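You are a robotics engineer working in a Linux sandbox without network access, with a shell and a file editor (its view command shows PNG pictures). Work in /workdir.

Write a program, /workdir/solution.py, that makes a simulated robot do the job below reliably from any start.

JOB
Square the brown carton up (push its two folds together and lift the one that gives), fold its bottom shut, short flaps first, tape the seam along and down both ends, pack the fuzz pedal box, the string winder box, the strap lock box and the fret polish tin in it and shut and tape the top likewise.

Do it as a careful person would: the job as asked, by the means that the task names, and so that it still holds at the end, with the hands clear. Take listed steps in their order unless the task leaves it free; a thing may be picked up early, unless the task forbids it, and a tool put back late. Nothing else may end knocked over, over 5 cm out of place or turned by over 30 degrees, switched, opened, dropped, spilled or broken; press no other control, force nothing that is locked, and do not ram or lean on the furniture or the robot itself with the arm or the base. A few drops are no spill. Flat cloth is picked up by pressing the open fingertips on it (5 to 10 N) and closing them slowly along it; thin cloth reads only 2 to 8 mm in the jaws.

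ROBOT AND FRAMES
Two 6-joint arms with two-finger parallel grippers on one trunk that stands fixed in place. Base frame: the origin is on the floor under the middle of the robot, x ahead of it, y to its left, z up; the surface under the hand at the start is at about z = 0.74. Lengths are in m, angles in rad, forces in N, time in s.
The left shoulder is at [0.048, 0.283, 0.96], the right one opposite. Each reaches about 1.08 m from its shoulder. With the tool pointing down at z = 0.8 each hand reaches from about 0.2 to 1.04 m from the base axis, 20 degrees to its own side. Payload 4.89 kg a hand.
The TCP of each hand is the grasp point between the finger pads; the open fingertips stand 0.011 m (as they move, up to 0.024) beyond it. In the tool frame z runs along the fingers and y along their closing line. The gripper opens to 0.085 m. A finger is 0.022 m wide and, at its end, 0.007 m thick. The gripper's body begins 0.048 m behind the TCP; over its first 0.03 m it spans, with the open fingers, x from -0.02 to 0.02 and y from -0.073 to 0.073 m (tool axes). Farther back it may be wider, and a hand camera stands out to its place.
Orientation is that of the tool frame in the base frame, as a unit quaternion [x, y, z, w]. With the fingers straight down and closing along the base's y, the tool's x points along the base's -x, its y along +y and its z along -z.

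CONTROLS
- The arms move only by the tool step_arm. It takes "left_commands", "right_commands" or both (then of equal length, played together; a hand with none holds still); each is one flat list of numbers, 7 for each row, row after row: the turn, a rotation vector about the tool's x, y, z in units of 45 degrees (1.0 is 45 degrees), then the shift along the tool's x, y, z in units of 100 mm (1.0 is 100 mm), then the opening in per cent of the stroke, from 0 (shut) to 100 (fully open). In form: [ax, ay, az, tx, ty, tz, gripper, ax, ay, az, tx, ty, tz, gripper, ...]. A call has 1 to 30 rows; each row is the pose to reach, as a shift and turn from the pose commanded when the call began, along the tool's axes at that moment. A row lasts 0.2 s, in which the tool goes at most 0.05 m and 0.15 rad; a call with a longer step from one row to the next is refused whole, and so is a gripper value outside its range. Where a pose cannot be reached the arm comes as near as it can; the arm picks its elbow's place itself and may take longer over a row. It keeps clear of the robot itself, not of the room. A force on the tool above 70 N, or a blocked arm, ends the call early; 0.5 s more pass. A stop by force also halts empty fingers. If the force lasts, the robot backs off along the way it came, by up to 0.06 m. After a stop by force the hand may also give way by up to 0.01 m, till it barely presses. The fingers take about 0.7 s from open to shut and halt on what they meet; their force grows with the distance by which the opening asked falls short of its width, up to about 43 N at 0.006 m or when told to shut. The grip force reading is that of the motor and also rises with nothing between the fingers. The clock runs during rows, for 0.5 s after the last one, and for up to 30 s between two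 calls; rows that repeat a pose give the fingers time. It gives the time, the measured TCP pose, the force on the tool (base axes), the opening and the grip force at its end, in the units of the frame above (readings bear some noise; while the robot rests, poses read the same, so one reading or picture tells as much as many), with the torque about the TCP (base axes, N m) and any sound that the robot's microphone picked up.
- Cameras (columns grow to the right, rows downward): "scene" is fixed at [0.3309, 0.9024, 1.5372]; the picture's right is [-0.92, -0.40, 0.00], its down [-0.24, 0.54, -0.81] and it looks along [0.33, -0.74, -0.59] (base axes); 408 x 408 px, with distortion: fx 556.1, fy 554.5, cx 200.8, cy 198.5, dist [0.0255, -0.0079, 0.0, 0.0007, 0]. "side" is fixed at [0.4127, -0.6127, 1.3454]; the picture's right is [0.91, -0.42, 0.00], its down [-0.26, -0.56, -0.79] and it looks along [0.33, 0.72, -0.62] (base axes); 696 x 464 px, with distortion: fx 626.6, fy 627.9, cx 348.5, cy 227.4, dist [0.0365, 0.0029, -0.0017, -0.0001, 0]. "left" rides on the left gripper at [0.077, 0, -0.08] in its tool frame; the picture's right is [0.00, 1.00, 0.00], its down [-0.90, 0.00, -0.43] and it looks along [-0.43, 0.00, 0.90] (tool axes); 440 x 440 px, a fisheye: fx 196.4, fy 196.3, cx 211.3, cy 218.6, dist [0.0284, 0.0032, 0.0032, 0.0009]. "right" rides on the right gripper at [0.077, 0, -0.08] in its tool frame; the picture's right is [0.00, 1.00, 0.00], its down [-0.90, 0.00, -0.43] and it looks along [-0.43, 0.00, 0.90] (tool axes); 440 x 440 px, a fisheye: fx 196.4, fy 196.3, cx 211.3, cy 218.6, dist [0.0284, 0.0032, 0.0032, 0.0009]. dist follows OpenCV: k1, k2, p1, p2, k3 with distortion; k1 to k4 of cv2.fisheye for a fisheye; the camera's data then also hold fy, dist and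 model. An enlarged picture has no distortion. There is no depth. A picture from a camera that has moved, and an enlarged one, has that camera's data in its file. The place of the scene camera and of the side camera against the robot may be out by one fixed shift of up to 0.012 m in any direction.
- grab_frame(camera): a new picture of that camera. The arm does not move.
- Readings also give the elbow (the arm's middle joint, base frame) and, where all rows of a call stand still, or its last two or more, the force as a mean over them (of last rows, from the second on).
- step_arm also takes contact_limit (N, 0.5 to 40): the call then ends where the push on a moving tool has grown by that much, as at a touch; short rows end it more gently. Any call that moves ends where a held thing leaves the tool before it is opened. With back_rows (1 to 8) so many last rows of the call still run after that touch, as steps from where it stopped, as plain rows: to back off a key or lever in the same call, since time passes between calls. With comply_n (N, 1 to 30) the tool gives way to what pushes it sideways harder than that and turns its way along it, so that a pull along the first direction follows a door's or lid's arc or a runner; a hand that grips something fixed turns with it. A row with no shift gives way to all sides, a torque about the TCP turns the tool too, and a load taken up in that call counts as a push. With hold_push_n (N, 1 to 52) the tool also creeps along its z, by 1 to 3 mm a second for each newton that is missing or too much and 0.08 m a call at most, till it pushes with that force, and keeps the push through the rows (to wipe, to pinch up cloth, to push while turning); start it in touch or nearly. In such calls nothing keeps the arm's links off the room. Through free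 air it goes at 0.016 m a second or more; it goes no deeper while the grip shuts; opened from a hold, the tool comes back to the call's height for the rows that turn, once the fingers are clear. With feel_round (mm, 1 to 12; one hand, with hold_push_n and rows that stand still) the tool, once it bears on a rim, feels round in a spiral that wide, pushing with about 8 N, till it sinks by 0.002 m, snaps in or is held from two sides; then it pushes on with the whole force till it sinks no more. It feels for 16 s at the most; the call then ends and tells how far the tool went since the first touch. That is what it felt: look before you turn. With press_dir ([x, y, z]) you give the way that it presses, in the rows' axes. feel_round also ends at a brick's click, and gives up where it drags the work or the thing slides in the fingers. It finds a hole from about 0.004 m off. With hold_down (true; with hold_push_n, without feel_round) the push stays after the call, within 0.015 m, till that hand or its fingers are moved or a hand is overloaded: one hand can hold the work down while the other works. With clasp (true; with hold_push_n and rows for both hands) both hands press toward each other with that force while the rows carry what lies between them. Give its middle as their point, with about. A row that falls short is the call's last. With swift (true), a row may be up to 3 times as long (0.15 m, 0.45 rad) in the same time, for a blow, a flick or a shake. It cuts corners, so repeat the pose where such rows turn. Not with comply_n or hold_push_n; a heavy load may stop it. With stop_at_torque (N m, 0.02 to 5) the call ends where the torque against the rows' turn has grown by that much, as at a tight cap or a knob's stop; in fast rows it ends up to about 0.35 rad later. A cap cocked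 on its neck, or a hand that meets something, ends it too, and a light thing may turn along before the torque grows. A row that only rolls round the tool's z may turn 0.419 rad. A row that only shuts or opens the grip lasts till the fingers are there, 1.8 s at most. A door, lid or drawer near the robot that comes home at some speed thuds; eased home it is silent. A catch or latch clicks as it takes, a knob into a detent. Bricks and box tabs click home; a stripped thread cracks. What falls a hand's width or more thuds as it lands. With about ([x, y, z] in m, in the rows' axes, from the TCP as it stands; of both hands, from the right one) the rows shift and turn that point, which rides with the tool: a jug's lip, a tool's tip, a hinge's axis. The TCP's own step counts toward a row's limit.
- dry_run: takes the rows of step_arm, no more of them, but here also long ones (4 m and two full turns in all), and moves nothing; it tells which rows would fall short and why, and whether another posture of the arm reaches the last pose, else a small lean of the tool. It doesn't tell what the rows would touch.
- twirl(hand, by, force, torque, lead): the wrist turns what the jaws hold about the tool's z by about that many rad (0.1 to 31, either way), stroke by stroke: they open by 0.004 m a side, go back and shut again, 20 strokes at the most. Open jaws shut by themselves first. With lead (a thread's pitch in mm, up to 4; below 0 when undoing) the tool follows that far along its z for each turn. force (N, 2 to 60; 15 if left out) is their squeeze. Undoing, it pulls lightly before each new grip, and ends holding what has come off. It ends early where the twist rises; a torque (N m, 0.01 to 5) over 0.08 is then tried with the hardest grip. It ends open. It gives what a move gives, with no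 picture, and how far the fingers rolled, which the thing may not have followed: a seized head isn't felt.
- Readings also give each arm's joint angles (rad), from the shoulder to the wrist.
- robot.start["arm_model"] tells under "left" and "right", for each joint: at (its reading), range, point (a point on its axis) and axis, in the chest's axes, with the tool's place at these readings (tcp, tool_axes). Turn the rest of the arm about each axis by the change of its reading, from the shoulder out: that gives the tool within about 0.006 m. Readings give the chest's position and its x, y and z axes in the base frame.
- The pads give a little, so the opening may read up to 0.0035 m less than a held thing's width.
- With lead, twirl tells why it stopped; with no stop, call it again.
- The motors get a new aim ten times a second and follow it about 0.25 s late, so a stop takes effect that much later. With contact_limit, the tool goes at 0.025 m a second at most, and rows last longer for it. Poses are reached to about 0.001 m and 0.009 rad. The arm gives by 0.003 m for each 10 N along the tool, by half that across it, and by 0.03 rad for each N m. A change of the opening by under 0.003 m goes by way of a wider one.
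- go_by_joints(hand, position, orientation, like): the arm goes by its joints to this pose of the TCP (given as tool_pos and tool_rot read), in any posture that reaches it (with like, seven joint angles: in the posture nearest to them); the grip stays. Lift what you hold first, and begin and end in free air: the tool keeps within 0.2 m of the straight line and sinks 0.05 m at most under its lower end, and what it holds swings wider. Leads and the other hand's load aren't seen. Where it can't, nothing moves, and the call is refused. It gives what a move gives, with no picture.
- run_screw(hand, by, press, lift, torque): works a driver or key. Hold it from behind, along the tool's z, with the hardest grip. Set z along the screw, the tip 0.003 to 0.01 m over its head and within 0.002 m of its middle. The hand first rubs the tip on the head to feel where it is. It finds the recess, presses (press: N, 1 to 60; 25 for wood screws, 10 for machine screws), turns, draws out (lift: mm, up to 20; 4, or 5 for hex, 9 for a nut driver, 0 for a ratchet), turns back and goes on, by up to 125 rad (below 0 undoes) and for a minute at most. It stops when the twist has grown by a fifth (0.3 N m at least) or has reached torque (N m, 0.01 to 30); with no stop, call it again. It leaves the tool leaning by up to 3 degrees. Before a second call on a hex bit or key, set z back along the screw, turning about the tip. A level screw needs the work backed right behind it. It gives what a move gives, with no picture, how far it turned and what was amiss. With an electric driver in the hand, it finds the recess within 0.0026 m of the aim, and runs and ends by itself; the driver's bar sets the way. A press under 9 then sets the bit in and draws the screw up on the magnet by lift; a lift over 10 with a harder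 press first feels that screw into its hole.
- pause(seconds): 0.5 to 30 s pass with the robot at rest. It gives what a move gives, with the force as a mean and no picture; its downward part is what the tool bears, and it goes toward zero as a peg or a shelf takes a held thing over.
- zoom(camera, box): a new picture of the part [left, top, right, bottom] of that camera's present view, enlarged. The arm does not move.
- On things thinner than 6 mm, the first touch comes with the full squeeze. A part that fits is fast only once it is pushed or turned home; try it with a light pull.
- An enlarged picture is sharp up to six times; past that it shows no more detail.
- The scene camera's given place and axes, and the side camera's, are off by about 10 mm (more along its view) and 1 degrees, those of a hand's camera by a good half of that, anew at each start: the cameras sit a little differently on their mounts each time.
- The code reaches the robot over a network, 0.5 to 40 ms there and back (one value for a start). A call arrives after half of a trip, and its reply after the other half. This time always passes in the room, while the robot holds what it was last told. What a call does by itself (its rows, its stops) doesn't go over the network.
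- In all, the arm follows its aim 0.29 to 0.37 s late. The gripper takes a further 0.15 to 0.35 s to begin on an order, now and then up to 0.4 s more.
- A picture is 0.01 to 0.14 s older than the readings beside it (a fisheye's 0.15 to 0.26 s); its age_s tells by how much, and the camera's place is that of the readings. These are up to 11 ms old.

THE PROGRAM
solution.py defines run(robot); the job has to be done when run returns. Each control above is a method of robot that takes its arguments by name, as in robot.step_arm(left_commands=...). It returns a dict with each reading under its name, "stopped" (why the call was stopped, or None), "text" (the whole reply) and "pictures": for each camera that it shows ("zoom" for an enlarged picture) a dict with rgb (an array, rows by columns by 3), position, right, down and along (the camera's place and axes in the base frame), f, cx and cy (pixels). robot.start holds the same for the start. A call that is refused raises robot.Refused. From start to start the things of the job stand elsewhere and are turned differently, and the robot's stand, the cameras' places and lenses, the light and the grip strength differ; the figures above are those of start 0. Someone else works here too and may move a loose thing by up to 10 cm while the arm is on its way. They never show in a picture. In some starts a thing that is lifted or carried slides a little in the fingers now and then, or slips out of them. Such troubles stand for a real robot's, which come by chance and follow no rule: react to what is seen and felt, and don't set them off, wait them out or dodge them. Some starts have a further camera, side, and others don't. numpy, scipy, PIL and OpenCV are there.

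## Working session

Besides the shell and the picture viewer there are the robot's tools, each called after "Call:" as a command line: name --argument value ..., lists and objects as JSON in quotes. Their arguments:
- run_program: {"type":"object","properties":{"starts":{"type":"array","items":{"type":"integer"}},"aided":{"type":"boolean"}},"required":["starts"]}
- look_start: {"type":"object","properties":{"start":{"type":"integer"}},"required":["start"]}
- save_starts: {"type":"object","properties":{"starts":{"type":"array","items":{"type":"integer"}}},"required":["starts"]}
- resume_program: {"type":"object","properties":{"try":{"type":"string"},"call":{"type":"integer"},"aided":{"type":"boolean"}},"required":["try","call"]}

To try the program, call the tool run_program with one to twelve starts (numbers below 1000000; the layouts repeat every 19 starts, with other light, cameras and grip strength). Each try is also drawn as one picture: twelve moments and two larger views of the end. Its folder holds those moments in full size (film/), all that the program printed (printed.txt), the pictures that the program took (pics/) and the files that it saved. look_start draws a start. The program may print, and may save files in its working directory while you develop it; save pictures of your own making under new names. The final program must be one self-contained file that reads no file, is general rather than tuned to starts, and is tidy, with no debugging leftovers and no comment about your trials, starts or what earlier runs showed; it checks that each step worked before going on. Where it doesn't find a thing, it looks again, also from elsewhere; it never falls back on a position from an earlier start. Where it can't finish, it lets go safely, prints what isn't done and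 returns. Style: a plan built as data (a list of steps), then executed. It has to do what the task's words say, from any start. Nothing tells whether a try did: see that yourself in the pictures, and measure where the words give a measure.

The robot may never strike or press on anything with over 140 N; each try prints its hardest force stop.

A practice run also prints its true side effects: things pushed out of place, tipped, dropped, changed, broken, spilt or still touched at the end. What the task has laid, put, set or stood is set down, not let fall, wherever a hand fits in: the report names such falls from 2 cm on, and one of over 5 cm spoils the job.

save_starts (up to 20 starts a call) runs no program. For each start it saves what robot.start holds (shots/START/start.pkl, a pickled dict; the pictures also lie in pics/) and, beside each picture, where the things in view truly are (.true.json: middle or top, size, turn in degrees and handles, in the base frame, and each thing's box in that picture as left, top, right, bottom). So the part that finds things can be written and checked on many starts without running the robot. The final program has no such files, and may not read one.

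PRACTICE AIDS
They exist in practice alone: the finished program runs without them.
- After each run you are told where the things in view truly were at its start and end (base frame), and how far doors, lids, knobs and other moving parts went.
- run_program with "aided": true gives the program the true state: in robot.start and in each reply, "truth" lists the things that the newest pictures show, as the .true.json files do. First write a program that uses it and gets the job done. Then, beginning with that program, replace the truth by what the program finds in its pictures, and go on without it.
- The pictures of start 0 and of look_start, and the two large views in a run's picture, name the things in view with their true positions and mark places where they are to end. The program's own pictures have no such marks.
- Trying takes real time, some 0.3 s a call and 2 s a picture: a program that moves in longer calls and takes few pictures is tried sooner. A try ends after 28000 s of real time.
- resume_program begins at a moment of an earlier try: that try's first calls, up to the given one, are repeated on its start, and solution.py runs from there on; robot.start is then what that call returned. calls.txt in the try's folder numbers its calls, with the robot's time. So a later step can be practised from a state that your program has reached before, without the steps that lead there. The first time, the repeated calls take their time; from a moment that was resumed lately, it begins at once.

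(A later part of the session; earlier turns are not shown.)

```bash
cd /workdir && sed -n 1,380p src/d_job.py
```

```text
# ---------------------------------------------------------------- the job

# From where a camera looks at the carton or at a thing on the bench: first, and if it must look again.
LOOKOUTS = ((-0.12, 0.19, 0.25), (-0.20, 0.14, 0.33), (-0.08, 0.25, 0.37))
OVERLOOKS = ((-0.10, 0.03, 0.26), (-0.20, 0.05, 0.32), (-0.08, 0.15, 0.38))
BRACED, OVERBEND = 100, 134     # degrees from flat; from the second, the walls spring back to square


class Job:
    """The steps, each with a check that tells whether it worked."""

    def __init__(self, robot):
        self.arms = Arms(robot)
        self.eyes = Eyes(self.arms)
        self.attempt = 0
        self.edge = None            # x of the bench's near edge
        self.lane = None            # y of the free strip between the gun and the things to pack
        self.carton = None          # as last seen, or as it should be by now
        self.earlier = None         # as it stood before a move that has not been checked yet
        self.goal = None            # (x, y, yaw) to which it is being slid
        self.views = []             # in which it was last seen
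        self.calibrated = False
        self.gun = None             # where it was last seen
        self.gun_home = None        # where it lay when it was first taken
        self.grasp = GUN_GRASP      # the right hand's pose on the gun
        self.handle = None          # where that hand's camera saw the handle's end as it took hold
        self.seam = None            # the top of the carton, as felt with the roller
        self.unrolled = False       # whether tape was heard to unroll on the far wall, which no camera sees
        self.items = {}             # by name, the things to pack as they were last seen on the bench
        self.packed = {}            # and as they lie in the carton, or should by now
        self.carried = None         # the pose in which the left hand can set down what it carries

    # ---- getting about

    def route(self, hand, goal):
        """Poses that lead to the goal over the top of the carton."""
        level = BENCH + max(0.13, self.carton.height() + 0.06)
        ends = (self.arms.aim[hand], goal)
        return [drawn_in(hand, raised(T, max(0, level - T[2, 3]))) for T in ends] + [goal]

    def go(self, left=None, right=None, grips=None):
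        goals = {h: self.route(h, T) for h, T in zip(HANDS, (left, right)) if T is not None}
        self.arms.travel(**goals, grips=grips)

    def lookout(self, hand, offset=LOOKOUTS[0]):
        """Where a hand has the carton in its camera's view."""
        target = np.array([*self.carton.frame()[:2, 3], BENCH + self.carton.height() - 0.05])
        return drawn_in(hand, self.eyes.facing(target, target + np.multiply(offset, [1, SIDE[hand], 1])))

    def aside(self, hand):
        """Where a hand waits while the other works on the carton."""
        return shift(-0.03, 0.15 * SIDE[hand], 0) @ self.lookout(hand)

    def bring_over(self, hand, point, offset):
        """Bring a camera over a point, and the other hand out of its way."""
        eye = point + np.multiply(offset, [1, SIDE[hand], 1])
        eye[2] = max(eye[2], BENCH + self.carton.height() + 0.13 * (abs(eye[1] - self.carton.y) < 0.22))
        self.go(**{h: drawn_in(h, self.eyes.facing(point, eye)) if h == hand else self.aside(h) for h in HANDS})

    def look_at(self, hand, point, offset, margin):
        self.bring_over(hand, point, offset)
        return self.eyes.picture(hand, [point], margin)

    def inspect(self, hands=HANDS):
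        """Find the carton again, from elsewhere if need be."""
        guesses = [c for c in (self.carton, self.earlier) if c]
        for k, offset in enumerate(LOOKOUTS):
            self.go(**{h: self.lookout(h, offset) for h in hands})
            self.views = [self.eyes.picture(h, self.carton.solids(), 0.025 + 0.08 * k) for h in hands]
            share, seen = max(self.eyes.carton(guess, self.views) for guess in guesses)
            if DEBUG: seen_carton(self, share, seen)
            near = min(np.hypot(seen.x - guess.x, seen.y - guess.y) for guess in guesses) < 0.2
            if share > 0.5 and near and min(view.shows(seen.solids()) for view in self.views) > 0.85:
                self.carton, self.earlier = seen, None
                return seen
        raise Lost("the carton is not to be seen as it should be")

    def let_go(self):
        """Set down what the hands hold and draw them back into the free."""
        arms = self.arms
        if self.holds_gun():
            arms.nudge("right", 0, 0, 0.08, speed=0.05)
            self.put_gun_back()
        elif "right" in arms.holding:
            arms.fingers("right", 30)
        if "left" in arms.holding:
            arms.nudge("left", 0, 0, max(0, BENCH + 0.2 - arms.aim["left"][2, 3]))
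            self.go(left=raised(self.carried, 0.02))
            arms.touch("left", raised(self.carried, -0.005), 2)
            arms.fingers("left", min(100, (arms.gap("left") + 0.014) / STROKE))
        arms.move(**{h: drawn_in(h, backed(arms.aim[h], 0.04)) for h in HANDS}, speed=0.05)
        if self.carton:
            self.go(**{h: self.lookout(h) for h in HANDS})

    # ---- finding the things

    def survey(self):
        arms, eyes, views = self.arms, self.eyes, []
        eye_x, eye_z, spread = ((0.55, 1.2, 0), (0.62, 1.16, 0.08), (0.45, 1.25, -0.05))[self.attempt]
        middles = {"left": np.array([0.78, 0.05 + spread, BENCH]), "right": np.array([0.78, -0.3 - spread, BENCH])}
        arms.travel(**{h: drawn_in(h, eyes.facing(p, [eye_x, 1.4 * p[1] + 0.1, eye_z])) for h, p in middles.items()})
        for hand, middle in middles.items():
            views.append(eyes.picture(hand, [middle], 0.36))
            eyes.balance(views[-1], [(x, y, BENCH) for x in np.arange(0.6, 0.9, 0.005) for y in np.arange(-0.5, 0.1, 0.005)])
        self.carton = eyes.flat_carton(views, (0.75, -0.2), 0.4) or self.carton
        gun = eyes.gun(views, (0.85, -0.45), 0.4)
        if gun is not None:
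            self.gun, self.lane = gun, gun[1, 3] + 0.333
            self.edge = eyes.bench_edge(views[1], gun[1, 3] + 0.05) or self.edge
        if DEBUG: seen_bench(self)

    def has_seen_bench(self):
        return bool(self.carton and self.edge)

    def calibrate(self):
        """Learn how the hand cameras sit from several views of the flat carton."""
        middle, views = self.carton.frame()[:3, 3], []
        self.go(**{h: self.lookout(h, LOOKOUTS[2]) for h in HANDS})
        for hand in HANDS:
            s = SIDE[hand]
            for offset, camera in (([-0.22, 0.05 * s, 0.24], 180), ([-0.03, 0.20 * s, 0.23], 75 * s),
                                   ([-0.12, -0.04 * s, 0.27], -100 * s)):
                self.go(**{hand: drawn_in(hand, self.eyes.facing(middle, middle + offset, camera))})
                views.append(self.eyes.picture(hand, self.carton.solids(), 0.1 if self.attempt else 0.025))
            self.go(**{hand: self.lookout(hand, LOOKOUTS[2])})
        flat = self.eyes.calibrate(self.carton, views)
        self.calibrated, self.carton = flat is not None, flat or self.carton
        if DEBUG: seen_carton(self, 1, self.carton, 'calibrate')

    def is_calibrated(self):
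        return self.calibrated

    # ---- squaring up

    def draw_clear(self):
        """Slide the flat carton to where both hands have room at its folds."""
        self.goal = (self.edge + 0.07, self.lane, 0)
        arms, flat, goal = self.arms, self.carton.base(), on_bench(*self.goal)
        tips = {}
        for hand, y in zip(HANDS, (0.05, -0.16)):
            toward = azimuth(shoulder(hand) - at(flat, [0, y, 0]))
            tips[hand] = easiest(hand, [[F @ place([0, y, 0.012], upright(180, lean, toward), [0, 0, tip(0)])
                                         for F in (flat, goal)] for lean in (0, 10, 20, 30)])
        self.go(**{h: raised(tips[h][0], 0.015) for h in HANDS}, grips=dict.fromkeys(HANDS, 0))
        for hand in HANDS:
            if not arms.touch(hand, raised(tips[hand][0], -0.014)):
                raise Trouble("the fingers did not meet the flat carton")
            arms.nudge(hand, 0, 0, -0.003, speed=0.02)
        arms.must(**{h: [blend(flat, goal, s) @ inv(flat) @ arms.aim[h] for s in (0.33, 0.67, 1)] for h in HANDS},
                  speed=0.05, rest=2)
        self.earlier, self.carton = self.carton, Carton("side", *self.goal, self.carton.skew)

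    def is_in_place(self):
        c, (x, y, yaw) = self.inspect(), self.goal
        return np.hypot(c.x - x, c.y - y) < 0.02 and abs(c.yaw - yaw) < 7

    def go_to_folds(self, left, right):
        """Lower the hands beside the two folds. On a second go, first brush aside what may lie at the left one."""
        if self.attempt:
            sweep = [raised(fold_stop(self.carton.base(), 0, inside), z) for inside, z in ((.024, .06), (.024, .018), (-.035, .018))]
            self.go(left=sweep[0], grips={"left": 45})
            self.arms.ease(left=sweep[1:] + sweep[:1])
        self.go(raised(left, 0.05), raised(right, 0.05), grips={"left": 40, "right": 30})
        self.arms.ease(left, right, rest=2)

    def part_layers(self):
        """Push the two folds together and lift the right one, which is the one that gives."""
        arms, flat, harder = self.arms, self.carton.base(), 0.0015 * self.attempt
        self.go_to_folds(fold_stop(flat, 8, -0.008), fold_lift(flat, 2, -0.01))
        arc = [(opened, push + harder) for opened, push in ((2, .005), (9.5, .005), (9.5, .008), (18, .006), (30, .003))]
        arms.must(left=[fold_stop(flat, 8, push) for _, push in arc], right=[fold_lift(flat, *a) for a in arc],
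                  speed=0.015, rest=2)
        arc = ((38, 0.003), (45, 0.002), (35, -0.002), (25, -0.004), (15, -0.008), (15, -0.015))
        arms.must(left=[fold_stop(flat, 8, push) for push in (0.002, 0.002, 0, 0, 0, -0.008)],
                  right=[fold_lift(flat, *a) for a in arc], speed=0.035)
        self.carton = self.carton._replace(skew=75)

    def is_parted(self):
        return self.inspect().skew < 83

    def raise_walls(self):
        """Push the right fold on till the walls stand, and bend them well past square, as they spring back.

        The left hand braces the carton till the walls lean so far over that a push from above cannot slide it away.
        """
        arms, flat, rest = self.arms, self.carton.base(), 90 - self.carton.skew
        self.go_to_folds(fold_brace(flat, rest, -0.01), fold_push(flat, rest, -0.012))
        room = np.clip(self.lane - 0.02 - self.carton.y, -0.08, 0)
        slid = {a: flat @ shift(0, room * ramp(a, np.clip(rest, 50, 80), 95), 0) for a in np.linspace(rest, BRACED, 13)}
        arms.must(left=[fold_brace(F, a, np.interp(a, [25, 70], [0.003, -0.002])) for a, F in slid.items()],
                  right=[fold_push(F, a, np.interp(a, [80, 100], [0.004, 0.006])) for a, F in slid.items()], speed=0.04, rest=2)
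        flat, clear = slid[BRACED], shift(0, 0.02, 0.002) @ arms.aim["left"]
        self.carton = self.carton._replace(x=flat[0, 3], y=flat[1, 3], skew=0)
        arms.travel(left=[clear, backed(clear, 0.08), shift(0, 0.08, 0) @ self.aside("left")])
        arms.must(right=[fold_push(flat, a, 0.008) for a in np.linspace(BRACED, OVERBEND, 9)[1:]], speed=0.04, rest=30)
        if DEBUG: note([t['now'] for t in arms.reply.get('truth', []) if 'wall' in t['name']])
        arms.must(right=[fold_push(flat, a, np.interp(a, [80, 130], [-0.01, 0])) for a in range(130, 70, -8)], speed=0.06)

    def is_square(self):
        return abs(self.inspect().skew) < 4 + 2 * self.attempt

    # ---- turning the carton

    def tip_over(self, stance):
        """Clasp the carton's sides and tip its near end up by a quarter turn."""
        arms, c = self.arms, self.carton
        start, after = c.frame(), (self.edge + 0.11, self.lane)
        half = (LENGTH if c.stance == "side" else WIDTH) / 2 + CARD
        grip = shift(start[:3, 3]) @ turn(Z, c.yaw) @ shift(-0.02 * (c.stance == "end"), 0, 0.02 * (c.stance == "side"))
        corners, carried = at(inv(start), np.vstack(c.solids())), {}
        for s in np.linspace(0, 1, 9):
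            T = turn(Z, -c.yaw * s) @ turn(grip[:3, 1], 90 * s) @ shift(-start[:3, 3]) @ start
            x, y = start[:2, 3] * (1 - s) + np.array(after) * s
            carried[s] = shift(x, y, BENCH + 0.012 - at(T, corners)[:, 2].min()) @ T @ inv(start) @ grip

        def hands(frames, squeeze):
            """The hands start steep, which keeps the forearms high, and lean out as they need more reach."""
            return {h: [F @ clasp(h, half, 30 + {"left": 22, "right": 14}[h] * s, squeeze) for s, F in frames] for h in HANDS}

        wide = hands([(0, grip)], -0.018)
        self.go(**{h: shift(0, 0.02 * SIDE[h], 0.05) @ wide[h][0] for h in HANDS}, grips=dict.fromkeys(HANDS, 60))
        arms.ease(**wide)
        arms.must(**hands([(0, grip)], 0.005), speed=0.03, rest=3)
        if min(SIDE[h] * arms.force(h)[1] for h in HANDS) < 4:
            raise Trouble("the hands did not get hold of the carton")
        self.earlier, self.carton = c, Carton(stance, *after, -90 * (stance == "flaps"))
        arms.must(**hands(carried.items(), 0.005), rate=0.3, rest=2)
        down = raised(carried[1], -0.014)
        arms.must(**hands([(1, down)], 0.005), speed=0.02, rest=2)
        arms.must(**{h: hands([(1, down)], -0.012)[h] + hands([(1, raised(down, 0.04))], -0.04)[h] for h in HANDS}, speed=0.05)

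    def stands_on(self, stance):
        return self.inspect().stance == stance

    def slide_to(self, x, y, yaw):
        """Pinch the upright long flap on the right and slide the carton by it."""
        arms, c = self.arms, self.carton
        self.goal, goal, options = (x, y, yaw), on_bench(x, y, yaw), []
        for camera, lean in product((-90, 90), (0, 15, 30)):
            pinch = inv(c.base()) @ c.crease("right") @ turn(Y, -c.right) @ place(
                [0, 0, FLAP - 0.012], upright(camera, lean, -90))
            options.append([blend(c.base(), goal, s) @ pinch for s in np.linspace(0, 1, 7)])
        way = easiest("right", options)
        self.go(self.aside("left"), raised(way[0], 0.05), grips={"right": 45})
        arms.ease(right=way[0])
        arms.take("right", CARD)
        self.earlier, self.carton = c, c._replace(x=x, y=y, yaw=yaw)
        arms.must(right=[raised(T, 0.002) for T in way] + way[-1:], speed=0.06, rate=0.4, rest=2)
        arms.fingers("right", 30)
        arms.nudge("right", 0, 0, 0.05)

    def set_for_taping(self):
        """Slide the carton to where both arms can follow its seam."""
        def room(goal):
            top = Carton(self.carton.stance, *goal).top()
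            return min(0.012, slack("left", straddle(top, 45)), slack("left", beside_seam(top, 50)), *(
                slack("right", top @ gun_on(*station, 0) @ GUN_GRASP)
                for station in ((0.125, 0.05, 0, 13), (-0.11, -0.03, 180, 56), (-0.14, -0.056, 180, 45))))

        goals = product((0, 0.025), (0.125, 0.135, 0.145), (-13, -18, -23))
        self.slide_to(*max(((self.edge + x, self.lane + y, yaw) for y, x, yaw in goals), key=room))

    def set_for_packing(self):
        room = min(item.pose[1, 3] - item.size[0] / 2 for item in self.items.values()) - WIDTH / 2 - 0.045
        self.slide_to(np.clip(0.67, self.edge + 0.05, self.edge + 0.1), np.clip(room, self.lane, self.lane + 0.08), 0)

    # ---- folding

    def ride(self, hand, name, end, attitudes, hold, by_edge=True):
        """Fold a flap in along its arc, taking it by its edge or else from well outside."""
        crease, first = self.carton.crease(name), min(getattr(self.carton, name), 2) if by_edge else -20
        ways = [[riding(crease, a, attitude(a), hold, by_edge) for a in np.linspace(first, end, 17)] for attitude in attitudes]
        above, *way = easiest(hand, [[backed(way[0], 0.02)] + way for way in ways])
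        self.go(**{hand: above}, grips={hand: 0})
        if by_edge:
            self.arms.touch(hand, backed(way[0], -0.006))
        self.arms.must(**{hand: way}, speed=0.04, rest=2)

    def fold_short(self, name):
        """Fold a short flap in well past level, as it springs back; its sides set the carton square as they go in.

        The fingers slide off its edge if they lean much across it, so for more reach they begin by leaning along it.
        """
        away = 180 * (name == "near")
        self.go(left=self.aside("left"))
        self.ride("right", name, 120, [lambda a, k=k, along=along: turn(Z, away) @ turn(X, along * ramp(a, 75, 35)) @ upright(180, k)
                                       for k, along in ((5, 0), (5, 12), (9, 17), (13, 22))], 0.05)
        self.carton = self.carton._replace(**{name: 61}, skew=0)
        self.arms.nudge("right", 0, 0, 0.08)

    def is_folded(self, name):
        fold = self.eyes.fold(self.inspect(), name, self.views)
        if DEBUG: note('fold', name, fold)
        return fold > 50

    def fold_long(self):
        """Keep the short flaps down with two spread fingers, and bring the long ones over them."""
        arms = self.arms
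        spread = self.carton.top() @ place([0, -0.04, -0.004], upright(-90), [0, 0, tip(100)])
        self.go(self.aside("left"), raised(spread, 0.06), grips={"right": 100})
        arms.must(right=raised(spread, -0.003), speed=0.04, rest=2)
        self.ride("left", "left", 90, [lambda a, k=k: turn(X, -k) @ upright(0, np.interp(a, [0, 55], [20, 35]))
                                       for k in (0, 10, 20, 30)], 0.04)
        arms.lean_on("left", 12)
        arms.nudge("right", 0, 0, 0.11)
        self.ride("right", "right", 90, [lambda a, k=k: turn(X, k) @ upright(0, np.interp(a, [0, 55], [20, 35]))
                                         for k in (0, 10, 20)], 0.055, by_edge=False)
        self.carton = self.carton._replace(near=88, far=88, left=52, right=44)
        arms.must(**{h: shift(0, 0.04 * SIDE[h], 0.06) @ arms.aim[h] for h in HANDS}, speed=0.05)

    def are_long_flaps_in(self):
        c = self.inspect()
        if DEBUG: note('fold', [self.eyes.fold(c, name, self.views) for name in HANDS])
        return all(self.eyes.fold(c, name, self.views) > 30 for name in HANDS)

    # ---- taping

    def find_gun(self):
        for k, offset in enumerate(OVERLOOKS):
            middle = at(self.gun, [0.07, 0, 0])
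            view = self.look_at("right", middle, np.multiply(offset, [1, 0.5, 1.08]), 0.25 if k else 0.17)
            gun = self.eyes.gun([view], middle, 0.3)
            if DEBUG: seen_gun(self, gun)
            if gun is not None:
                self.gun = gun
                return gun
        raise Lost("the tape gun is not to be seen")

    def lift_gun(self):
        arms, gun = self.arms, self.find_gun()
        face_up = gun if gun[2, 2] > 0 else gun @ turn(X, 180)
        grasp = face_up @ GUN_GRASP
        if self.gun_home is None:
            self.gun_home = face_up
        self.go(right=backed(grasp, 0.07), grips={"right": 80})
        arms.ease(right=grasp)
        arms.take("right", HANDLE_WIDTH)
        self.grasp, self.handle = GUN_GRASP, self.eyes.handle_end()
        arms.must(right=raised(grasp, 0.06), speed=0.06, rest=4)
        if arms.force("right")[2] > -0.8 * GUN_WEIGHT:
            arms.must(right=grasp, speed=0.06)
            arms.fingers("right", 70)
            raise Trouble("the nose of the tape gun stayed on the bench")

    def change_sides(self):
        """Have the left hand hold the gun by its roll and turn it, so that the right one gets it from the other side."""
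        arms, grasps = self.arms, (turn(X, 180) @ GUN_GRASP, GUN_GRASP)
        on_roll = shift(HUB[0], HUB[1] + 0.04, 0) @ axes(X, Z)
        between, off = shift(0.6, -0.1, 1.17) @ turn(X, 45) @ turn(Z, 25), shift(-0.1, -0.25, 0.06)
        guns = [between @ turn(Y, 90 + 45 * np.sign(grasp[2, 2])) @ shift(-on_roll[:3, 3]) for grasp in grasps]
        lefts, rights = [gun @ on_roll for gun in guns], [gun @ grasp for gun, grasp in zip(guns, grasps)]
        arms.travel(left=shift(0, 0.1, 0) @ backed(lefts[0], 0.08), grips={"left": 100})
        arms.travel(right=[raised(arms.aim["right"], 0.19), off @ rights[0], rights[0]])
        arms.must(left=backed(lefts[0], 0.06))
        arms.ease(left=lefts[0])
        arms.take("left", ROLL_WIDTH)
        self.carried = place([self.edge + 0.15, self.lane + 0.19, BENCH + 0.105], upright(180))
        arms.fingers("right", 80)
        arms.must(right=backed(rights[0], 0.15))
        arms.travel(left=lefts[1], right=backed(rights[1], 0.15))
        arms.must(left=lefts[1], right=backed(rights[1], 0.06))
        arms.ease(right=rights[1])
        arms.take("right", HANDLE_WIDTH)
        arms.fingers("left", 100)
        arms.must(left=backed(lefts[1], 0.1))
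        arms.travel(right=off @ rights[1])
        arms.travel(left=self.aside("left"))
        arms.travel(right=raised(self.gun_home @ GUN_GRASP, 0.25))

    def take_gun(self):
        """Take the gun by its handle; if it lies upside down, first lay it back the right way up."""
        self.lift_gun()
        if self.gun[2, 2] < 0:
            self.change_sides()
            self.put_gun_back()
            self.lift_gun()

    def holds_gun(self):
        return self.arms.holding.get("right", 0) > HANDLE_WIDTH / 2
```

```bash
cd /workdir && sed -n 380,740p src/d_job.py
```

```text
    def carry_gun(self, goal):
        """Bring the gun to a pose, turning it low over the free part of the bench to the right of the carton."""
        def low(T):
            hull = at(T @ inv(self.grasp), GUN_HULL)
            (x, y, _), z = hull.max(0), hull[:, 2].min()
            return drawn_in("right", shift(self.edge + 0.28 - x, min(0, self.carton.y - 0.15 - y), BENCH + 0.04 - z) @ T)

        start = self.arms.aim["right"]
        way = [low(T) for T in [start] + swing("right", start, goal)]
        over = drawn_in("right", raised(way[0], max(0, start[2, 3] - way[0][2, 3])))
        self.arms.must(right=[over, *way], speed=0.15, rate=0.6)
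        self.arms.travel(right=goal)

    def put_gun_back(self):
        arms, grasp = self.arms, self.gun_home @ self.grasp
        self.carry_gun(raised(grasp, 0.03))
        arms.touch("right", raised(grasp, -0.008), 3)
        arms.fingers("right", 70)
        self.gun = self.gun_home
        arms.must(right=backed(arms.aim["right"], 0.07), rest=3)

    def restore_gun(self):
        """Look where the gun lies, and fetch it back if it fell on the way."""
        self.find_gun()
        if not self.is_gun_back():
            self.take_gun()
            self.put_gun_back()
            self.find_gun()

    def is_gun_back(self):
        gone, turned = apart(self.gun, self.gun_home)
        return gone < 0.025 and turned < 0.3

    def check_grasp(self):
        """Allow for it if the gun has sagged in the fingers, which lifts the handle's end before the camera."""
        sag = (self.eyes.handle_end() - self.handle) / HANDLE_LEVER
        if DEBUG: note('sag', '%.1f' % sag, true_grasp(self))
        if sag > 1:
            self.grasp = GUN_GRASP @ turn(Y, -min(sag, 7))
        if sag > 7:
            raise Trouble("the tape gun has slid in the fingers")

    def gun_at(self, *station):
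        return self.seam @ gun_on(*station) @ self.grasp

    def roll(self, station, speed=0.02, rest=0):
        """Roll the gun to a station on one face of the carton, keeping up its push."""
        facing, _, newtons = station[2:]
        self.arms.rub("right", self.gun_at(*station), self.seam[:3, :3] @ [-cos(facing), 0, -sin(facing)], newtons, speed, rest)
        if self.arms.gap("right") > HANDLE_WIDTH + 0.006:
            raise Trouble("the tape gun is caught and twists in the fingers")
        if DEBUG: note('roller', fm(at(inv(self.seam) @ self.arms.pose('right') @ inv(self.grasp), ROLLER)*1000,1))

    def settle(self, x, z, facing, lead, newtons):
        """The roller bears on the face through (x, z). That tells where a wall is or, on top, how far the gun has slid."""
        normal = np.array([cos(facing), 0, sin(facing)])
        contact = at(inv(self.seam) @ self.arms.pose("right") @ inv(self.grasp), ROLLER) - ROLLER_RADIUS * normal
        error = normal * ((contact - [x, 0, z]) @ normal)
        self.seam, self.grasp = self.seam @ shift(error[0], 0, 0), shift(-error[2], 0, 0) @ self.grasp
        self.arms.aim["right"] = self.gun_at(*(contact - error)[::2], facing, lead, newtons)
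        if DEBUG: note('settle', fm(error*1000,1))

    def climb(self, wall):
        """Take the roller over the far edge. If it hangs there, the gun has slid down in the fingers, so go higher."""
        stations = [(wall, -0.002, 0, 17, 5), (wall - 0.002, 0.001, 45, 18, 5), (wall - 0.014, 0.003, 90, 18, 5)]
        for _ in range(5):
            self.arms.must(right=[self.gun_at(*station) for station in stations], speed=0.012, rate=0.2, rest=3)
            if self.arms.force("right") @ self.seam[:3, 0] < 2.5:
                return
            self.grasp, stations = shift(-0.004, 0, 0) @ self.grasp, stations[-1:]
        raise Trouble("the roller hangs at the far edge")

    def tape(self):
        """Lay one strip up the far wall, along the seam and down the near wall, cut it and put the gun back."""
        if not self.holds_gun():
            self.take_gun()
        arms, top, gun, wall = self.arms, self.carton.top(), self.gun_at, LENGTH / 2 + CARD
        self.seam, self.unrolled = top, False
        over, on = easiest("left", [[raised(straddle(top, lean), z) for z in (0.075, 0)] for lean in (35, 45, 55)])
        self.go(left=over, grips={"left": 68})
        arms.must(left=on, speed=0.04)
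        arms.lean_on("left", 24)
        self.carry_gun(shift(-0.13 * top[:3, 1]) @ gun(wall + 0.022, -0.05, 0, 13, 0))
        self.check_grasp()
        arms.travel(right=gun(wall + 0.014, -0.05, 0, 13, 0))
        if not arms.touch("right", gun(wall - 0.012, -0.05, 0, 13, 0), 2.5):
            raise Trouble("the roller did not meet the far wall")
        self.settle(wall, 0, 0, 13, 1)
        arms.heard = ""
        self.roll((wall, -0.05, 0, 13, 6), rest=8)
        self.roll((wall, -0.012, 0, 15, 6), 0.012, 2)
        self.unrolled = "rip" in arms.heard
        self.climb(wall)
        self.roll((wall - 0.014, 0, 90, 18, 8), rest=4)
        self.roll((0.05, 0, 90, 5, 8))
        self.roll((0, 0, 90, 0, 8), rest=4)
        self.settle(0, 0, 90, 0, 8)
        *way, side = easiest("left", [[shift(0, y, z) @ beside_seam(top, lean) for y, z in ((0.03, 0.04), (0, 0.012), (0, 0))]
                                      for lean in (45, 53, 61)])
        arms.must(left=shift(-0.01, 0, 0.035) @ arms.aim["left"], speed=0.05)
        arms.travel(left=[shift(-0.04, 0.1, 0.02) @ arms.aim["left"], *way], grips={"left": 0})
        arms.must(left=side, speed=0.03)
        arms.lean_on("left", 24)
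        self.roll((-0.05, 0, 90, 10, 8))
        self.roll((-0.092, 0, 90, 26, 8), 0.025, 2)
        arms.must(right=[gun(-wall - 0.003, 0, 90, 30, 5), gun(-wall - 0.003, 0, 135, 38, 2),
                         gun(-wall - 0.003, -0.002, 180, 48, 0), gun(-wall - 0.002, -0.009, 180, 56, 0)], speed=0.03, rate=0.2)
        self.roll((-wall, -0.009, 180, 56, 6), rest=8)
        self.roll((-wall, -0.056, 180, 56, 6), 0.012, 2)
        self.carton = self.carton._replace(near=90, far=90, left=90, right=90)
        arms.heard = ""
        for lead in (48, 44, 41, 38, 35, 32):
            blade = max(0, 0.0256 * cos(lead) - 0.0118 * sin(lead) - ROLLER_RADIUS)
            arms.must(right=gun(-wall - blade, -0.056, 180, lead, 3), rate=0.2, rest=2)
            if "snap" in arms.heard:
                break
        arms.must(right=[gun(-wall - 0.035, -0.056, 180, 45, 0), gun(-wall - 0.04, 0.05, 180, 30, 0)], speed=0.08)
        self.put_gun_back()
        arms.travel(left=shift(0, 0.02, 0.05) @ arms.aim["left"])

    def is_taped(self):
        """Whether tape is seen along the seam and down the near wall; glare may hide it from one place."""
        carton = self.inspect(["left"])
        covered = self.eyes.taped(carton, self.views[0])
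        if not covered.all():
            covered |= self.eyes.taped(carton, self.look_at("left", at(carton.top(), [-0.05, 0, 0]), (-0.24, 0.06, 0.2), 0.16))
        return self.unrolled and covered[:20].mean() > 0.85 and covered[20:].mean() > 0.6 and "snap" in self.arms.heard

    # ---- packing

    def find_items(self):
        """Look over the bench to the left of the carton."""
        middle, margin = np.array([self.edge + 0.2, self.lane + 0.29, BENCH]), 0.17 + 0.03 * self.attempt
        self.bring_over("left", middle, OVERLOOKS[(self.attempt + 1) % 3])
        views = [self.eyes.picture("left", [middle + [x, 0, 0]], margin) for x in (-0.09, 0.09)]
        for item in ITEMS:
            seen = self.eyes.item(item, views, middle, margin + 0.09, self.carton.solids())
            if seen:
                self.items[item.name] = seen
        if DEBUG: seen_bench(self)

    def has_seen_items(self):
        return len(self.items) == len(ITEMS)

    def find(self, item):
        """A thing as it lies on the bench, where it was last seen or on the way from there to the carton; or None."""
        last, carton = self.items[item.name].pose[:3, 3], self.carton.base()[:3, 3]
        for share, offset, within in ((0, 0, 0.13), (0, 1, 0.2), (0.5, 2, 0.22), (1, 0, 0.28)):
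            near = last + share * (carton - last)
            view = self.look_at("left", near, OVERLOOKS[offset], within)
            seen = self.eyes.item(item, [view], near, within, self.carton.solids())
            if DEBUG: seen_item(self, item, seen)
            if seen:
                self.items[item.name] = seen
                return seen
        return None

    def make_way(self, item):
        """Slide the carton to the right if the hand has no room to take a thing that lies beside it."""
        c = self.carton
        for y in c.y - np.array([0, 0.04, 0.08, 0.12]):
            grasp, _ = packing_poses(item, c._replace(y=y))
            if room_beside(c._replace(y=y), grasp) > 0.005:
                if y < c.y:
                    self.slide_to(c.x, y, 0)
                    self.inspect()
                return

    def approach(self, wanted):
        """Bring the open left hand over a thing, and anew if it has been moved meanwhile. The fingers may hide the tin."""
        for k in range(3):
            item = self.find(wanted)
            if not item:
                raise Lost("the %s is not to be seen" % wanted.name)
            self.make_way(item)
            grasp, way = packing_poses(item, self.carton)
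            self.go(left=backed(grasp, 0.06), grips={"left": (item.size[1] + 0.018) / STROKE})
            view = self.eyes.picture("left", item_solids(item, item.pose), 0.1)
            again = self.eyes.item(item, [view], item.pose[:3, 3], 0.15, self.carton.solids())
            if DEBUG: seen_item(self, item, again)
            still_there = apart(again.pose, item.pose)[0] < 0.007 if again else item.round or k > 0
            if still_there:
                return item, grasp, way
            self.items[item.name] = again or item
        raise Trouble("the %s is not where it was seen" % wanted.name)

    def pack(self, wanted):
        self.packed.pop(wanted.name, None)
        item, grasp, way = self.approach(wanted)
        arms, width = self.arms, item.size[1]
        arms.ease(left=grasp)
        arms.take("left", width)
        self.carried = grasp
        arms.must(left=raised(grasp, 0.05), speed=0.08)
        self.packed[item.name] = item._replace(pose=self.carton.base() @ shift(item.x, KNUCKLES * sin(item.tilt), 0))
        self.go(left=way[0])
        arms.ease(left=way[1:3], limit=5)
        if self.attempt < 2:        # the last time, it is set down on whatever lies in its place
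            arms.ease(left=way[3])
        arms.touch("left", raised(way[-1], -0.02), 2)
        arms.fingers("left", (width + 0.006) / STROKE)
        self.withdraw(way, item.tilt)

    def withdraw(self, way, tilt):
        """Take the empty hand out of the carton; if that hangs on it, go back and stand the hand up a little."""
        arms, low = self.arms, self.arms.aim["left"]
        for less in (0, 4, 8):
            loose = shift(low[:3, 3]) @ turn(self.carton.base()[:3, 0], -np.sign(tilt) * less) @ shift(-low[:3, 3]) @ low
            arms.must(left=[low, loose, raised(loose, 0.03)], speed=0.05, rest=5)
            if arms.force("left")[2] > -0.9:
                return arms.must(left=way[1::-1], speed=0.07)
        arms.must(left=low, speed=0.05)
        raise Lost("the left hand does not come free of the carton")

    def is_packed(self, item):
        """Whether a thing is seen in the carton; or, as glare may hide it, went in and is nowhere on the bench."""
        middle, row = at(self.inspect(["left"]).base(), [item.x / 2, 0, 0]), np.sign(item.tilt)
        for offset in ((-0.02, -0.02 * row, 0.35), (-2 * item.x, -0.03 * row, 0.35), (-0.02, -0.1 * row, 0.35)):
            view = self.look_at("left", middle, offset, 0.14)
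            inside = self.eyes.item(item, [view], middle, 0.12, packed=True)
            if DEBUG: seen_item(self, item, inside, 'inside')
            if inside and (np.abs(at(inv(self.carton.base()), inside.pose[:3, 3])[:2]) < [LENGTH / 2, WIDTH / 2]).all():
                self.packed[item.name] = inside
                return True
        if item.name not in self.packed or self.find(item):
            return False
        print("The %s is not seen in the carton, but went there and is nowhere on the bench." % item.name)
        return True

    def push_aside(self, item):
        """Push a packed thing to the wall on its side with shut fingertips, to make room beside it."""
        arms, floor, item, side = self.arms, self.carton.floor(), self.packed[item.name], np.sign(item.tilt)
        (x, y, _), (_, width, height) = at(inv(floor), item.pose[:3, 3]), item.size
        start, end, low = side * y - width / 2 - 0.02, WIDTH / 2 - width - 0.011, height - 0.014
        marks = ((0, 0.17), (0, 0.08), (start, height + 0.015), (start, low), (end, low), (end - 0.004, height + 0.015))
        way = easiest("left", [[floor @ shift(x, side * y, z) @ turn(X, np.degrees(side * y / KNUCKLES))
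                                @ place([off, 0, 0], attitude, [0, 0, tip(0)]) for y, z in marks]
                               for _, attitude, off in reaching_in(item)])
        self.go(left=way[0], grips={"left": 0})
        arms.must(left=way[1:3], speed=0.07, rest=2)
        arms.ease(left=way[3:5], rest=2)
        arms.must(left=[way[5], way[1], way[0]], speed=0.07)

    def is_aside(self, item):
        """Whether it lies along its wall. If it will not go there, the next thing is set on it."""
        if not self.is_packed(item):
            raise Lost("the %s is no longer in the carton" % item.name)
        item = self.packed[item.name]
        y = at(inv(self.carton.base()), item.pose[:3, 3])[1]
        return np.sign(item.tilt) * y > (WIDTH - item.size[1]) / 2 - 0.008 or self.attempt > 0


def reaching_in(item):
    """Ways for the left hand to get to an item's place, its camera toward the carton's middle.

    Each is a lean, the attitude, and how far beyond the item's middle the fingers keep so as to clear the near flap.
    """
    if item.x > 0:
        return [(lean, upright(180, lean), 0) for lean in (12, 18, 24)]
    return [(lean, upright(0, lean, 180), max(0, -0.043 + 0.14 * sin(lean) - item.x)) for lean in (0, 5)[:2 - item.round]]


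def packing_poses(item, carton):
    """Where the left hand takes an item, and the way on which it lowers it into its corner.

    The knuckles only just fit between the long flaps, so the hand keeps them in the middle
    and tilts to bring the item to its side. An item that lies far off is taken a little askew.
    """
    length, width, height = item.size
    floor = carton.floor()
    tips = max(0.009, height - 0.02)
    tilted = floor @ shift(item.x, (tips + KNUCKLES) * sin(item.tilt), 0.01 + width / 2 * abs(sin(item.tilt))) @ turn(X, item.tilt)
    options = []
    for (lean, attitude, off), roll, pitch in product(reaching_in(item), (0, -11, 11), (0, -12, 12, -24, 24)):
        hold = place([off, 0, tips + 0.011 * sin(lean)], attitude, [0, 0, tip(55)])
        askew = shift(off, 0, tips) @ turn(X, roll) @ turn(Y, pitch) @ shift(-off, 0, -tips) @ hold
        way = [floor @ shift(item.x, 0, z) @ hold for z in (0.18, 0.08)]
        way += [raised(tilted @ hold, z + length / 2 * sin(abs(pitch))) for z in (0.035, 0)]
        for yaw in range(0, 360, 20 if item.round else 180):
            grasp = item.pose @ turn(Z, yaw) @ shift(0, 0, 0.02 * sin(abs(roll))) @ askew
            poses = [grasp, backed(grasp, 0.06)] + way
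            cramped = min(room_beside(carton, T) for T in poses[:2]) < 0.005
            options.append((cramped, 1.5 * abs(roll) + abs(pitch) + lean / 3, poses))
    grasp, _, *way = easiest("left", [poses for *_, poses in sorted(options, key=lambda option: option[:2])])
    return grasp, way


# ---------------------------------------------------------------- the plan: (what, step, check, arguments...)

def shutting(end):
    return [
        ("turn the carton for taping its " + end, Job.set_for_taping, Job.is_in_place),
        ("fold the far short flap of the " + end, Job.fold_short, Job.is_folded, "far"),
        ("fold the near short flap of the " + end, Job.fold_short, Job.is_folded, "near"),
        ("fold the long flaps of the " + end, Job.fold_long, Job.are_long_flaps_in),
        ("take the tape gun for the " + end, Job.take_gun, Job.holds_gun),
        ("tape the " + end, Job.tape, Job.is_taped),
        ("have the tape gun back in its place after the " + end, Job.restore_gun, Job.is_gun_back),
    ]


def packing(first, beside):
    return [
        ("pack the " + first.name, Job.pack, Job.is_packed, first),
        ("make room beside the " + first.name, Job.push_aside, Job.is_aside, first),
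        ("pack the " + beside.name, Job.pack, Job.is_packed, beside),
    ]


PLAN = [
    ("find the carton and the tape gun", Job.survey, Job.has_seen_bench),
    ("see how the cameras sit", Job.calibrate, Job.is_calibrated),
    ("slide the flat carton into the clear", Job.draw_clear, Job.is_in_place),
    ("push its folds together and lift the one that gives", Job.part_layers, Job.is_parted),
    ("square the carton up", Job.raise_walls, Job.is_square),
    ("stand it bottom up", Job.tip_over, Job.stands_on, "flaps"),
    *shutting("bottom"),
    ("tip the carton on its end", Job.tip_over, Job.stands_on, "end"),
    ("tip it on its bottom", Job.tip_over, Job.stands_on, "bottom"),
    ("find the things to pack", Job.find_items, Job.has_seen_items),
    ("slide the carton toward them", Job.set_for_packing, Job.is_in_place),
    *packing(*ITEMS[:2]),
    *packing(*ITEMS[2:]),
    *shutting("top"),
]


def carry_out(job, what, step, check, *args):
    """Do a step till its check says that it worked, three times at the most."""
    for job.attempt in range(3):
        try:
            step(job, *args)
        except (Trouble, job.arms.robot.Refused) as trouble:
            print("%s: %s" % (what, trouble))
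            job.let_go()
        if check(job, *args):
            return
    raise Trouble("it did not work in three goes")


def run(robot):
    job = Job(robot)
    for k, entry in enumerate(PLAN):
        try:
            carry_out(job, *entry)
        except (Trouble, Lost, robot.Refused) as trouble:
            print("Stopped at '%s': %s." % (entry[0], trouble))
            print("Not done: " + "; ".join(what for what, *_ in PLAN[k:]) + ".")
            break
    else:
        print("The carton is packed, shut and taped.")
    try:
        job.let_go()
    except (Trouble, robot.Refused) as trouble:
        print("The hands could not be drawn clear: %s." % trouble)
```

```bash
cd /workdir && cat src/a_base.py
```

```text
"""Square up a flat carton, shut and tape its bottom, pack it, shut and tape its top."""
import re
from collections import namedtuple
from itertools import product

import cv2
import numpy as np
from scipy.optimize import least_squares
from scipy.spatial.transform import Rotation

X, Y, Z = np.eye(3)
HANDS = ("left", "right")
SIDE = {"left": 1, "right": -1}
BENCH = 0.74
STROKE = 0.00085        # m of opening for each per cent
KNUCKLES = 0.11         # m from the fingertips back to where the gripper is widest


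class Trouble(Exception):
    """A step did not come out as it should; it may be tried again."""


class Lost(Exception):
    """A thing of the job is nowhere to be seen."""


# ---------------------------------------------------------------- poses (4 x 4, angles in degrees)

def sin(deg):
    return np.sin(np.radians(deg))


def cos(deg):
    return np.cos(np.radians(deg))


def unit(v):
    return np.asarray(v, float) / np.linalg.norm(v)


def wrap(deg, period=360):
    return (deg + period / 2) % period - period / 2


def shift(*v):
    T = np.eye(4)
    T[:3, 3] = np.hstack(v)
    return T


def turn(axis, deg):
    T = np.eye(4)
    T[:3, :3] = cv2.Rodrigues(unit(axis) * np.radians(deg))[0]
    return T


def axes(x, y):
    T = np.eye(4)
    T[:3, :3] = np.column_stack([x, y, np.cross(x, y)])
    return T


def on_bench(x, y, yaw):
    return shift(x, y, BENCH) @ turn(Z, yaw)


def at(T, p):
    return np.asarray(p, float) @ T[:3, :3].T + T[:3, 3]


def inv(T):
    return np.linalg.inv(T)


def raised(T, by):
    return shift(0, 0, by) @ T


def backed(T, by):
    return T @ shift(0, 0, -by)


def azimuth(v):
    return np.degrees(np.arctan2(v[1], v[0]))


def yaw_of(T):
    return azimuth(T[:3, 0])


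def rotvec(T):
    return Rotation.from_matrix(T[:3, :3]).as_rotvec()


def blend(A, B, s):
    T = shift(A[:3, 3] * (1 - s) + B[:3, 3] * s)
    T[:3, :3] = A[:3, :3] @ cv2.Rodrigues(rotvec(inv(A) @ B) * s)[0]
    return T


def apart(A, B):
    """Distance (m) and angle (rad) between two poses."""
    D = inv(A) @ B
    return np.linalg.norm(D[:3, 3]), np.linalg.norm(rotvec(D))


def upright(camera, lean=0, toward=None):
    """Fingers down, the camera at that azimuth; then the hand's top leans toward another."""
    toward = camera if toward is None else toward
    return turn([-sin(toward), cos(toward), 0], lean) @ turn(Z, camera) @ axes(X, -Y)


def tip(grip):
    """How far the fingertips stand beyond the TCP at this opening (per cent)."""
    return np.interp(grip, [0, 20, 40, 60, 80, 100], [.024, .0237, .0225, .020, .0163, .011])


def place(point, attitude, local=(0, 0, 0)):
    """The pose with this attitude whose point `local` lies at `point`."""
    return shift(point) @ attitude @ shift(-np.asarray(local, float))


# ---------------------------------------------------------------- the arms' reach

JOINT_RANGE = np.array([[-2.967, 2.967], [-1.658, 1.955], [-1, 2.76],
                        [-1.152, 4.765], [0.15, 2.967], [-3.054, 3.054]])


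def shoulder(hand):
    return np.array([0.06, 0.42 * SIDE[hand], 0.96])


def joints(hand, T):
    """The joint angles for a TCP pose, and the reach (m) that is left."""
    s, along = SIDE[hand], T[:3, 2]
    wrist = T[:3, 3] - 0.242 * along - shoulder(hand)
    heading = np.arctan2(wrist[1], wrist[0]) + s * np.arcsin(min(1, 0.134 / np.hypot(*wrist[:2])))
    ahead = np.array([np.cos(heading), np.sin(heading), 0])
    across = np.cross(Z, ahead)
    link = unit(np.cross(along, across))
    a, b = (wrist - 0.1 * link) @ ahead, (wrist - 0.1 * link)[2]
    elbow = np.arccos(np.clip((a * a + b * b - .425 ** 2 - .392 ** 2) / (2 * .425 * .392), -1, 1))
    lift = np.arctan2(a, b) - np.arctan2(.392 * np.sin(elbow), .425 + .392 * np.cos(elbow))
    pitch = (lift + elbow + np.pi / 2 - np.arctan2(link @ ahead, link[2]) + 1.335) % (2 * np.pi) - 1.335
    bend = np.arccos(np.clip(-s * along @ across, -1, 1))
    roll = -s * np.arctan2(link @ T[:3, 1], -link @ T[:3, 0])
    return np.array([-s * heading, lift, elbow, pitch, bend, roll]), 0.8168 - np.hypot(a, b)


def slack(hand, T):
    """Reach (m) left at a pose; a joint's room counts 0.1 m to the radian. Below 0: out of reach."""
    q, reach = joints(hand, T)
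    return min(reach, 0.1 * np.minimum(q - JOINT_RANGE[:, 0], JOINT_RANGE[:, 1] - q).min())


def drawn_in(hand, T):
    """The pose, moved level toward the shoulder as far as it takes to be in reach."""
    inward = unit((shoulder(hand) - T[:3, 3]) * [1, 1, 0])
    for gone in np.arange(0, 0.4, 0.01):
        if joints(hand, shift(inward * gone) @ T)[1] > 0.012:
            break
    return shift(inward * gone) @ T


def easiest(hand, options):
    """Of several lists of poses, the first that is well in reach, else the least bad."""
    return max(options, key=lambda poses: min(0.012, *(slack(hand, T) for T in poses)))


def swing(hand, A, B):
    """Poses from A to B that roll the wrist the way round that its range allows."""
    pivot = np.cross(A[:3, 2], B[:3, 2]) + [1e-9, 0, 0]
    tilt = np.degrees(np.arctan2(np.linalg.norm(pivot), A[:3, 2] @ B[:3, 2]))
    short = yaw_of(inv(turn(pivot, tilt) @ A) @ B)
    wanted = np.degrees(joints(hand, B)[0][5] - joints(hand, A)[0][5]) * -SIDE[hand]
    roll = min((short, short - 360, short + 360), key=lambda r: abs(r - wanted))
    return [shift(blend(A, B, s)[:3, 3]) @ turn(pivot, tilt * s) @ shift(-A[:3, 3]) @ A @ turn(Z, roll * s)
            for s in np.linspace(0, 1, 7)[1:]]


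# ---------------------------------------------------------------- moving

class Arms:
    """Moves both hands through poses in the base frame and keeps their latest readings."""

    def __init__(self, robot):
        self.robot = robot
        self.reply = robot.start
        self.heard = ""
        self.holding = {}           # the width of what a hand carries
        self.aim = {h: self.pose(h) for h in HANDS}
        self.grip = {h: min(100.0, self.gap(h) / STROKE) for h in HANDS}

    def pose(self, hand):
        T = shift(self.reply[hand + "_tool_pos"])
        T[:3, :3] = Rotation.from_quat(self.reply[hand + "_tool_rot"]).as_matrix()
        return T

    def force(self, hand):
        return np.array(self.reply.get(hand + "_mean force", self.reply[hand + "_ft_force"]))

    def gap(self, hand):
        return self.reply[hand + "_finger_gap"]

    def play(self, rows, **options):
        """Send rows of (pose, opening) for each hand. False if they were cut short."""
        commands = {}
        for h in rows:
            steps = [(inv(self.aim[h]) @ T, grip) for T, grip in rows[h][:30]]
            commands[h + "_commands"] = [float(v) for D, grip in steps
                                         for v in (*rotvec(D) / (np.pi / 4), *D[:3, 3] * 10, grip)]
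        self.reply = self.robot.step_arm(**commands, **options)
        text, stopped = self.reply["text"], self.reply["stopped"]
        self.heard += " ".join(line for line in text.split("\n") if line.startswith("heard"))
        missed = 0
        for h in rows:
            self.aim[h], self.grip[h] = rows[h][:30][-1]
            off = apart(self.aim[h], self.pose(h))[0] if "short by" in text else 0
            if stopped or off > 0.005:
                self.aim[h] = self.pose(h)
            missed = max(missed, off)
        parted = re.search(r"row (\d+) \((\w+) hand\): the held thing left", text)
        for h, width in self.holding.items():
            if self.gap(h) < width - 0.012 or parted and parted[2] == h:
                del self.holding[h]
                raise Trouble("what the %s hand held slipped out" % h)
        if not parted and (stopped or missed > 0.012):
            return False
        left_over = {h: r[int(parted[1]) - 1 if parted else 30:] for h, r in rows.items()}
        if not all(left_over.values()):
            return True
        if (parted or missed > 0.005) and not self.move(**{h: r[0][0] for h, r in left_over.items()}):
            return False
        return self.play(left_over, **options)

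    def move(self, left=None, right=None, grips=None, speed=0.1, rate=0.5, rest=0, **options):
        """Go through a pose or a list of poses with either hand or both (m/s, rad/s)."""
        grips = grips or {}
        ways = {}
        for h, way in zip(HANDS, (left, right)):
            if way is not None or h in grips:
                way = [self.aim[h]] if way is None else [way] if isinstance(way, np.ndarray) else list(way)
                ways[h] = [self.aim[h]] + way
        rows = {h: [] for h in ways}
        for k in range(1, max(map(len, ways.values()))):
            legs = {h: (w[min(k - 1, len(w) - 1)], w[min(k, len(w) - 1)]) for h, w in ways.items()}
            need = max(max(d / speed, a / rate) for d, a in (apart(*leg) for leg in legs.values()))
            n = max(1, int(np.ceil(need / 0.2 - 1e-6)))
            for h in ways:
                rows[h] += [(blend(*legs[h], (i + 1) / n), grips.get(h, self.grip[h])) for i in range(n)]
        return self.play({h: r + r[-1:] * rest for h, r in rows.items()}, **options)

    def must(self, *args, **options):
        if not self.move(*args, **options):
            raise Trouble("a move was cut short: %s" % (self.reply["stopped"] or "out of reach"))

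    def travel(self, left=None, right=None, grips=None):
        """Go through free air, and take the poses reached there as the new aims."""
        ways = {}
        for h, goals in zip(HANDS, (left, right)):
            if goals is not None:
                stops = [self.aim[h]] + ([goals] if isinstance(goals, np.ndarray) else list(goals))
                ways[h] = [T for A, B in zip(stops, stops[1:]) for T in swing(h, A, B)]
        self.must(**ways, grips=grips, speed=0.2, rate=0.7, rest=2)
        for h in ways:
            self.aim[h] = self.pose(h)

    def nudge(self, hand, *offset, **options):
        return self.move(**{hand: shift(*offset) @ self.aim[hand]}, **options)

    def touch(self, hand, goal, limit=3):
        """Creep toward a pose. True if something was met on the way."""
        return not self.move(**{hand: goal}, speed=0.012, contact_limit=limit) and bool(self.reply["stopped"])

    def ease(self, *args, limit=9, **options):
        """Go where nothing should be in the way, gently enough to stop if something is."""
        self.must(*args, speed=0.025, contact_limit=limit, **options)

    def rub(self, hand, poses, way, newtons, speed=0.02, rest=0, **options):
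        """Go through the poses while pushing that way. The aim leaves out how far the arm crept to do so."""
        self.must(**{hand: poses}, speed=speed, rate=0.25, rest=rest, hold_push_n=newtons,
                  press_dir=[float(v) for v in unit(way) @ self.aim[hand][:3, :3]], **options)

    def lean_on(self, hand, newtons):
        """Press down, and keep pressing till the hand is moved again."""
        height = self.aim[hand][2, 3]
        self.rub(hand, self.aim[hand], -Z, newtons, rest=12, hold_down=True)
        if self.pose(hand)[2, 3] < height - 0.018:
            raise Trouble("the %s hand found nothing firm to press on" % hand)

    def fingers(self, hand, grip):
        self.holding.pop(hand, None)
        self.move(grips={hand: grip}, rest=5)

    def take(self, hand, width):
        """Shut the fingers on a thing of that width."""
        self.fingers(hand, 0)
        if abs(self.gap(hand) - width) > 0.006:
            self.fingers(hand, min(100, (width + 0.03) / STROKE))
            raise Trouble("the %s hand did not get hold" % hand)
        self.holding[hand] = self.gap(hand)
```

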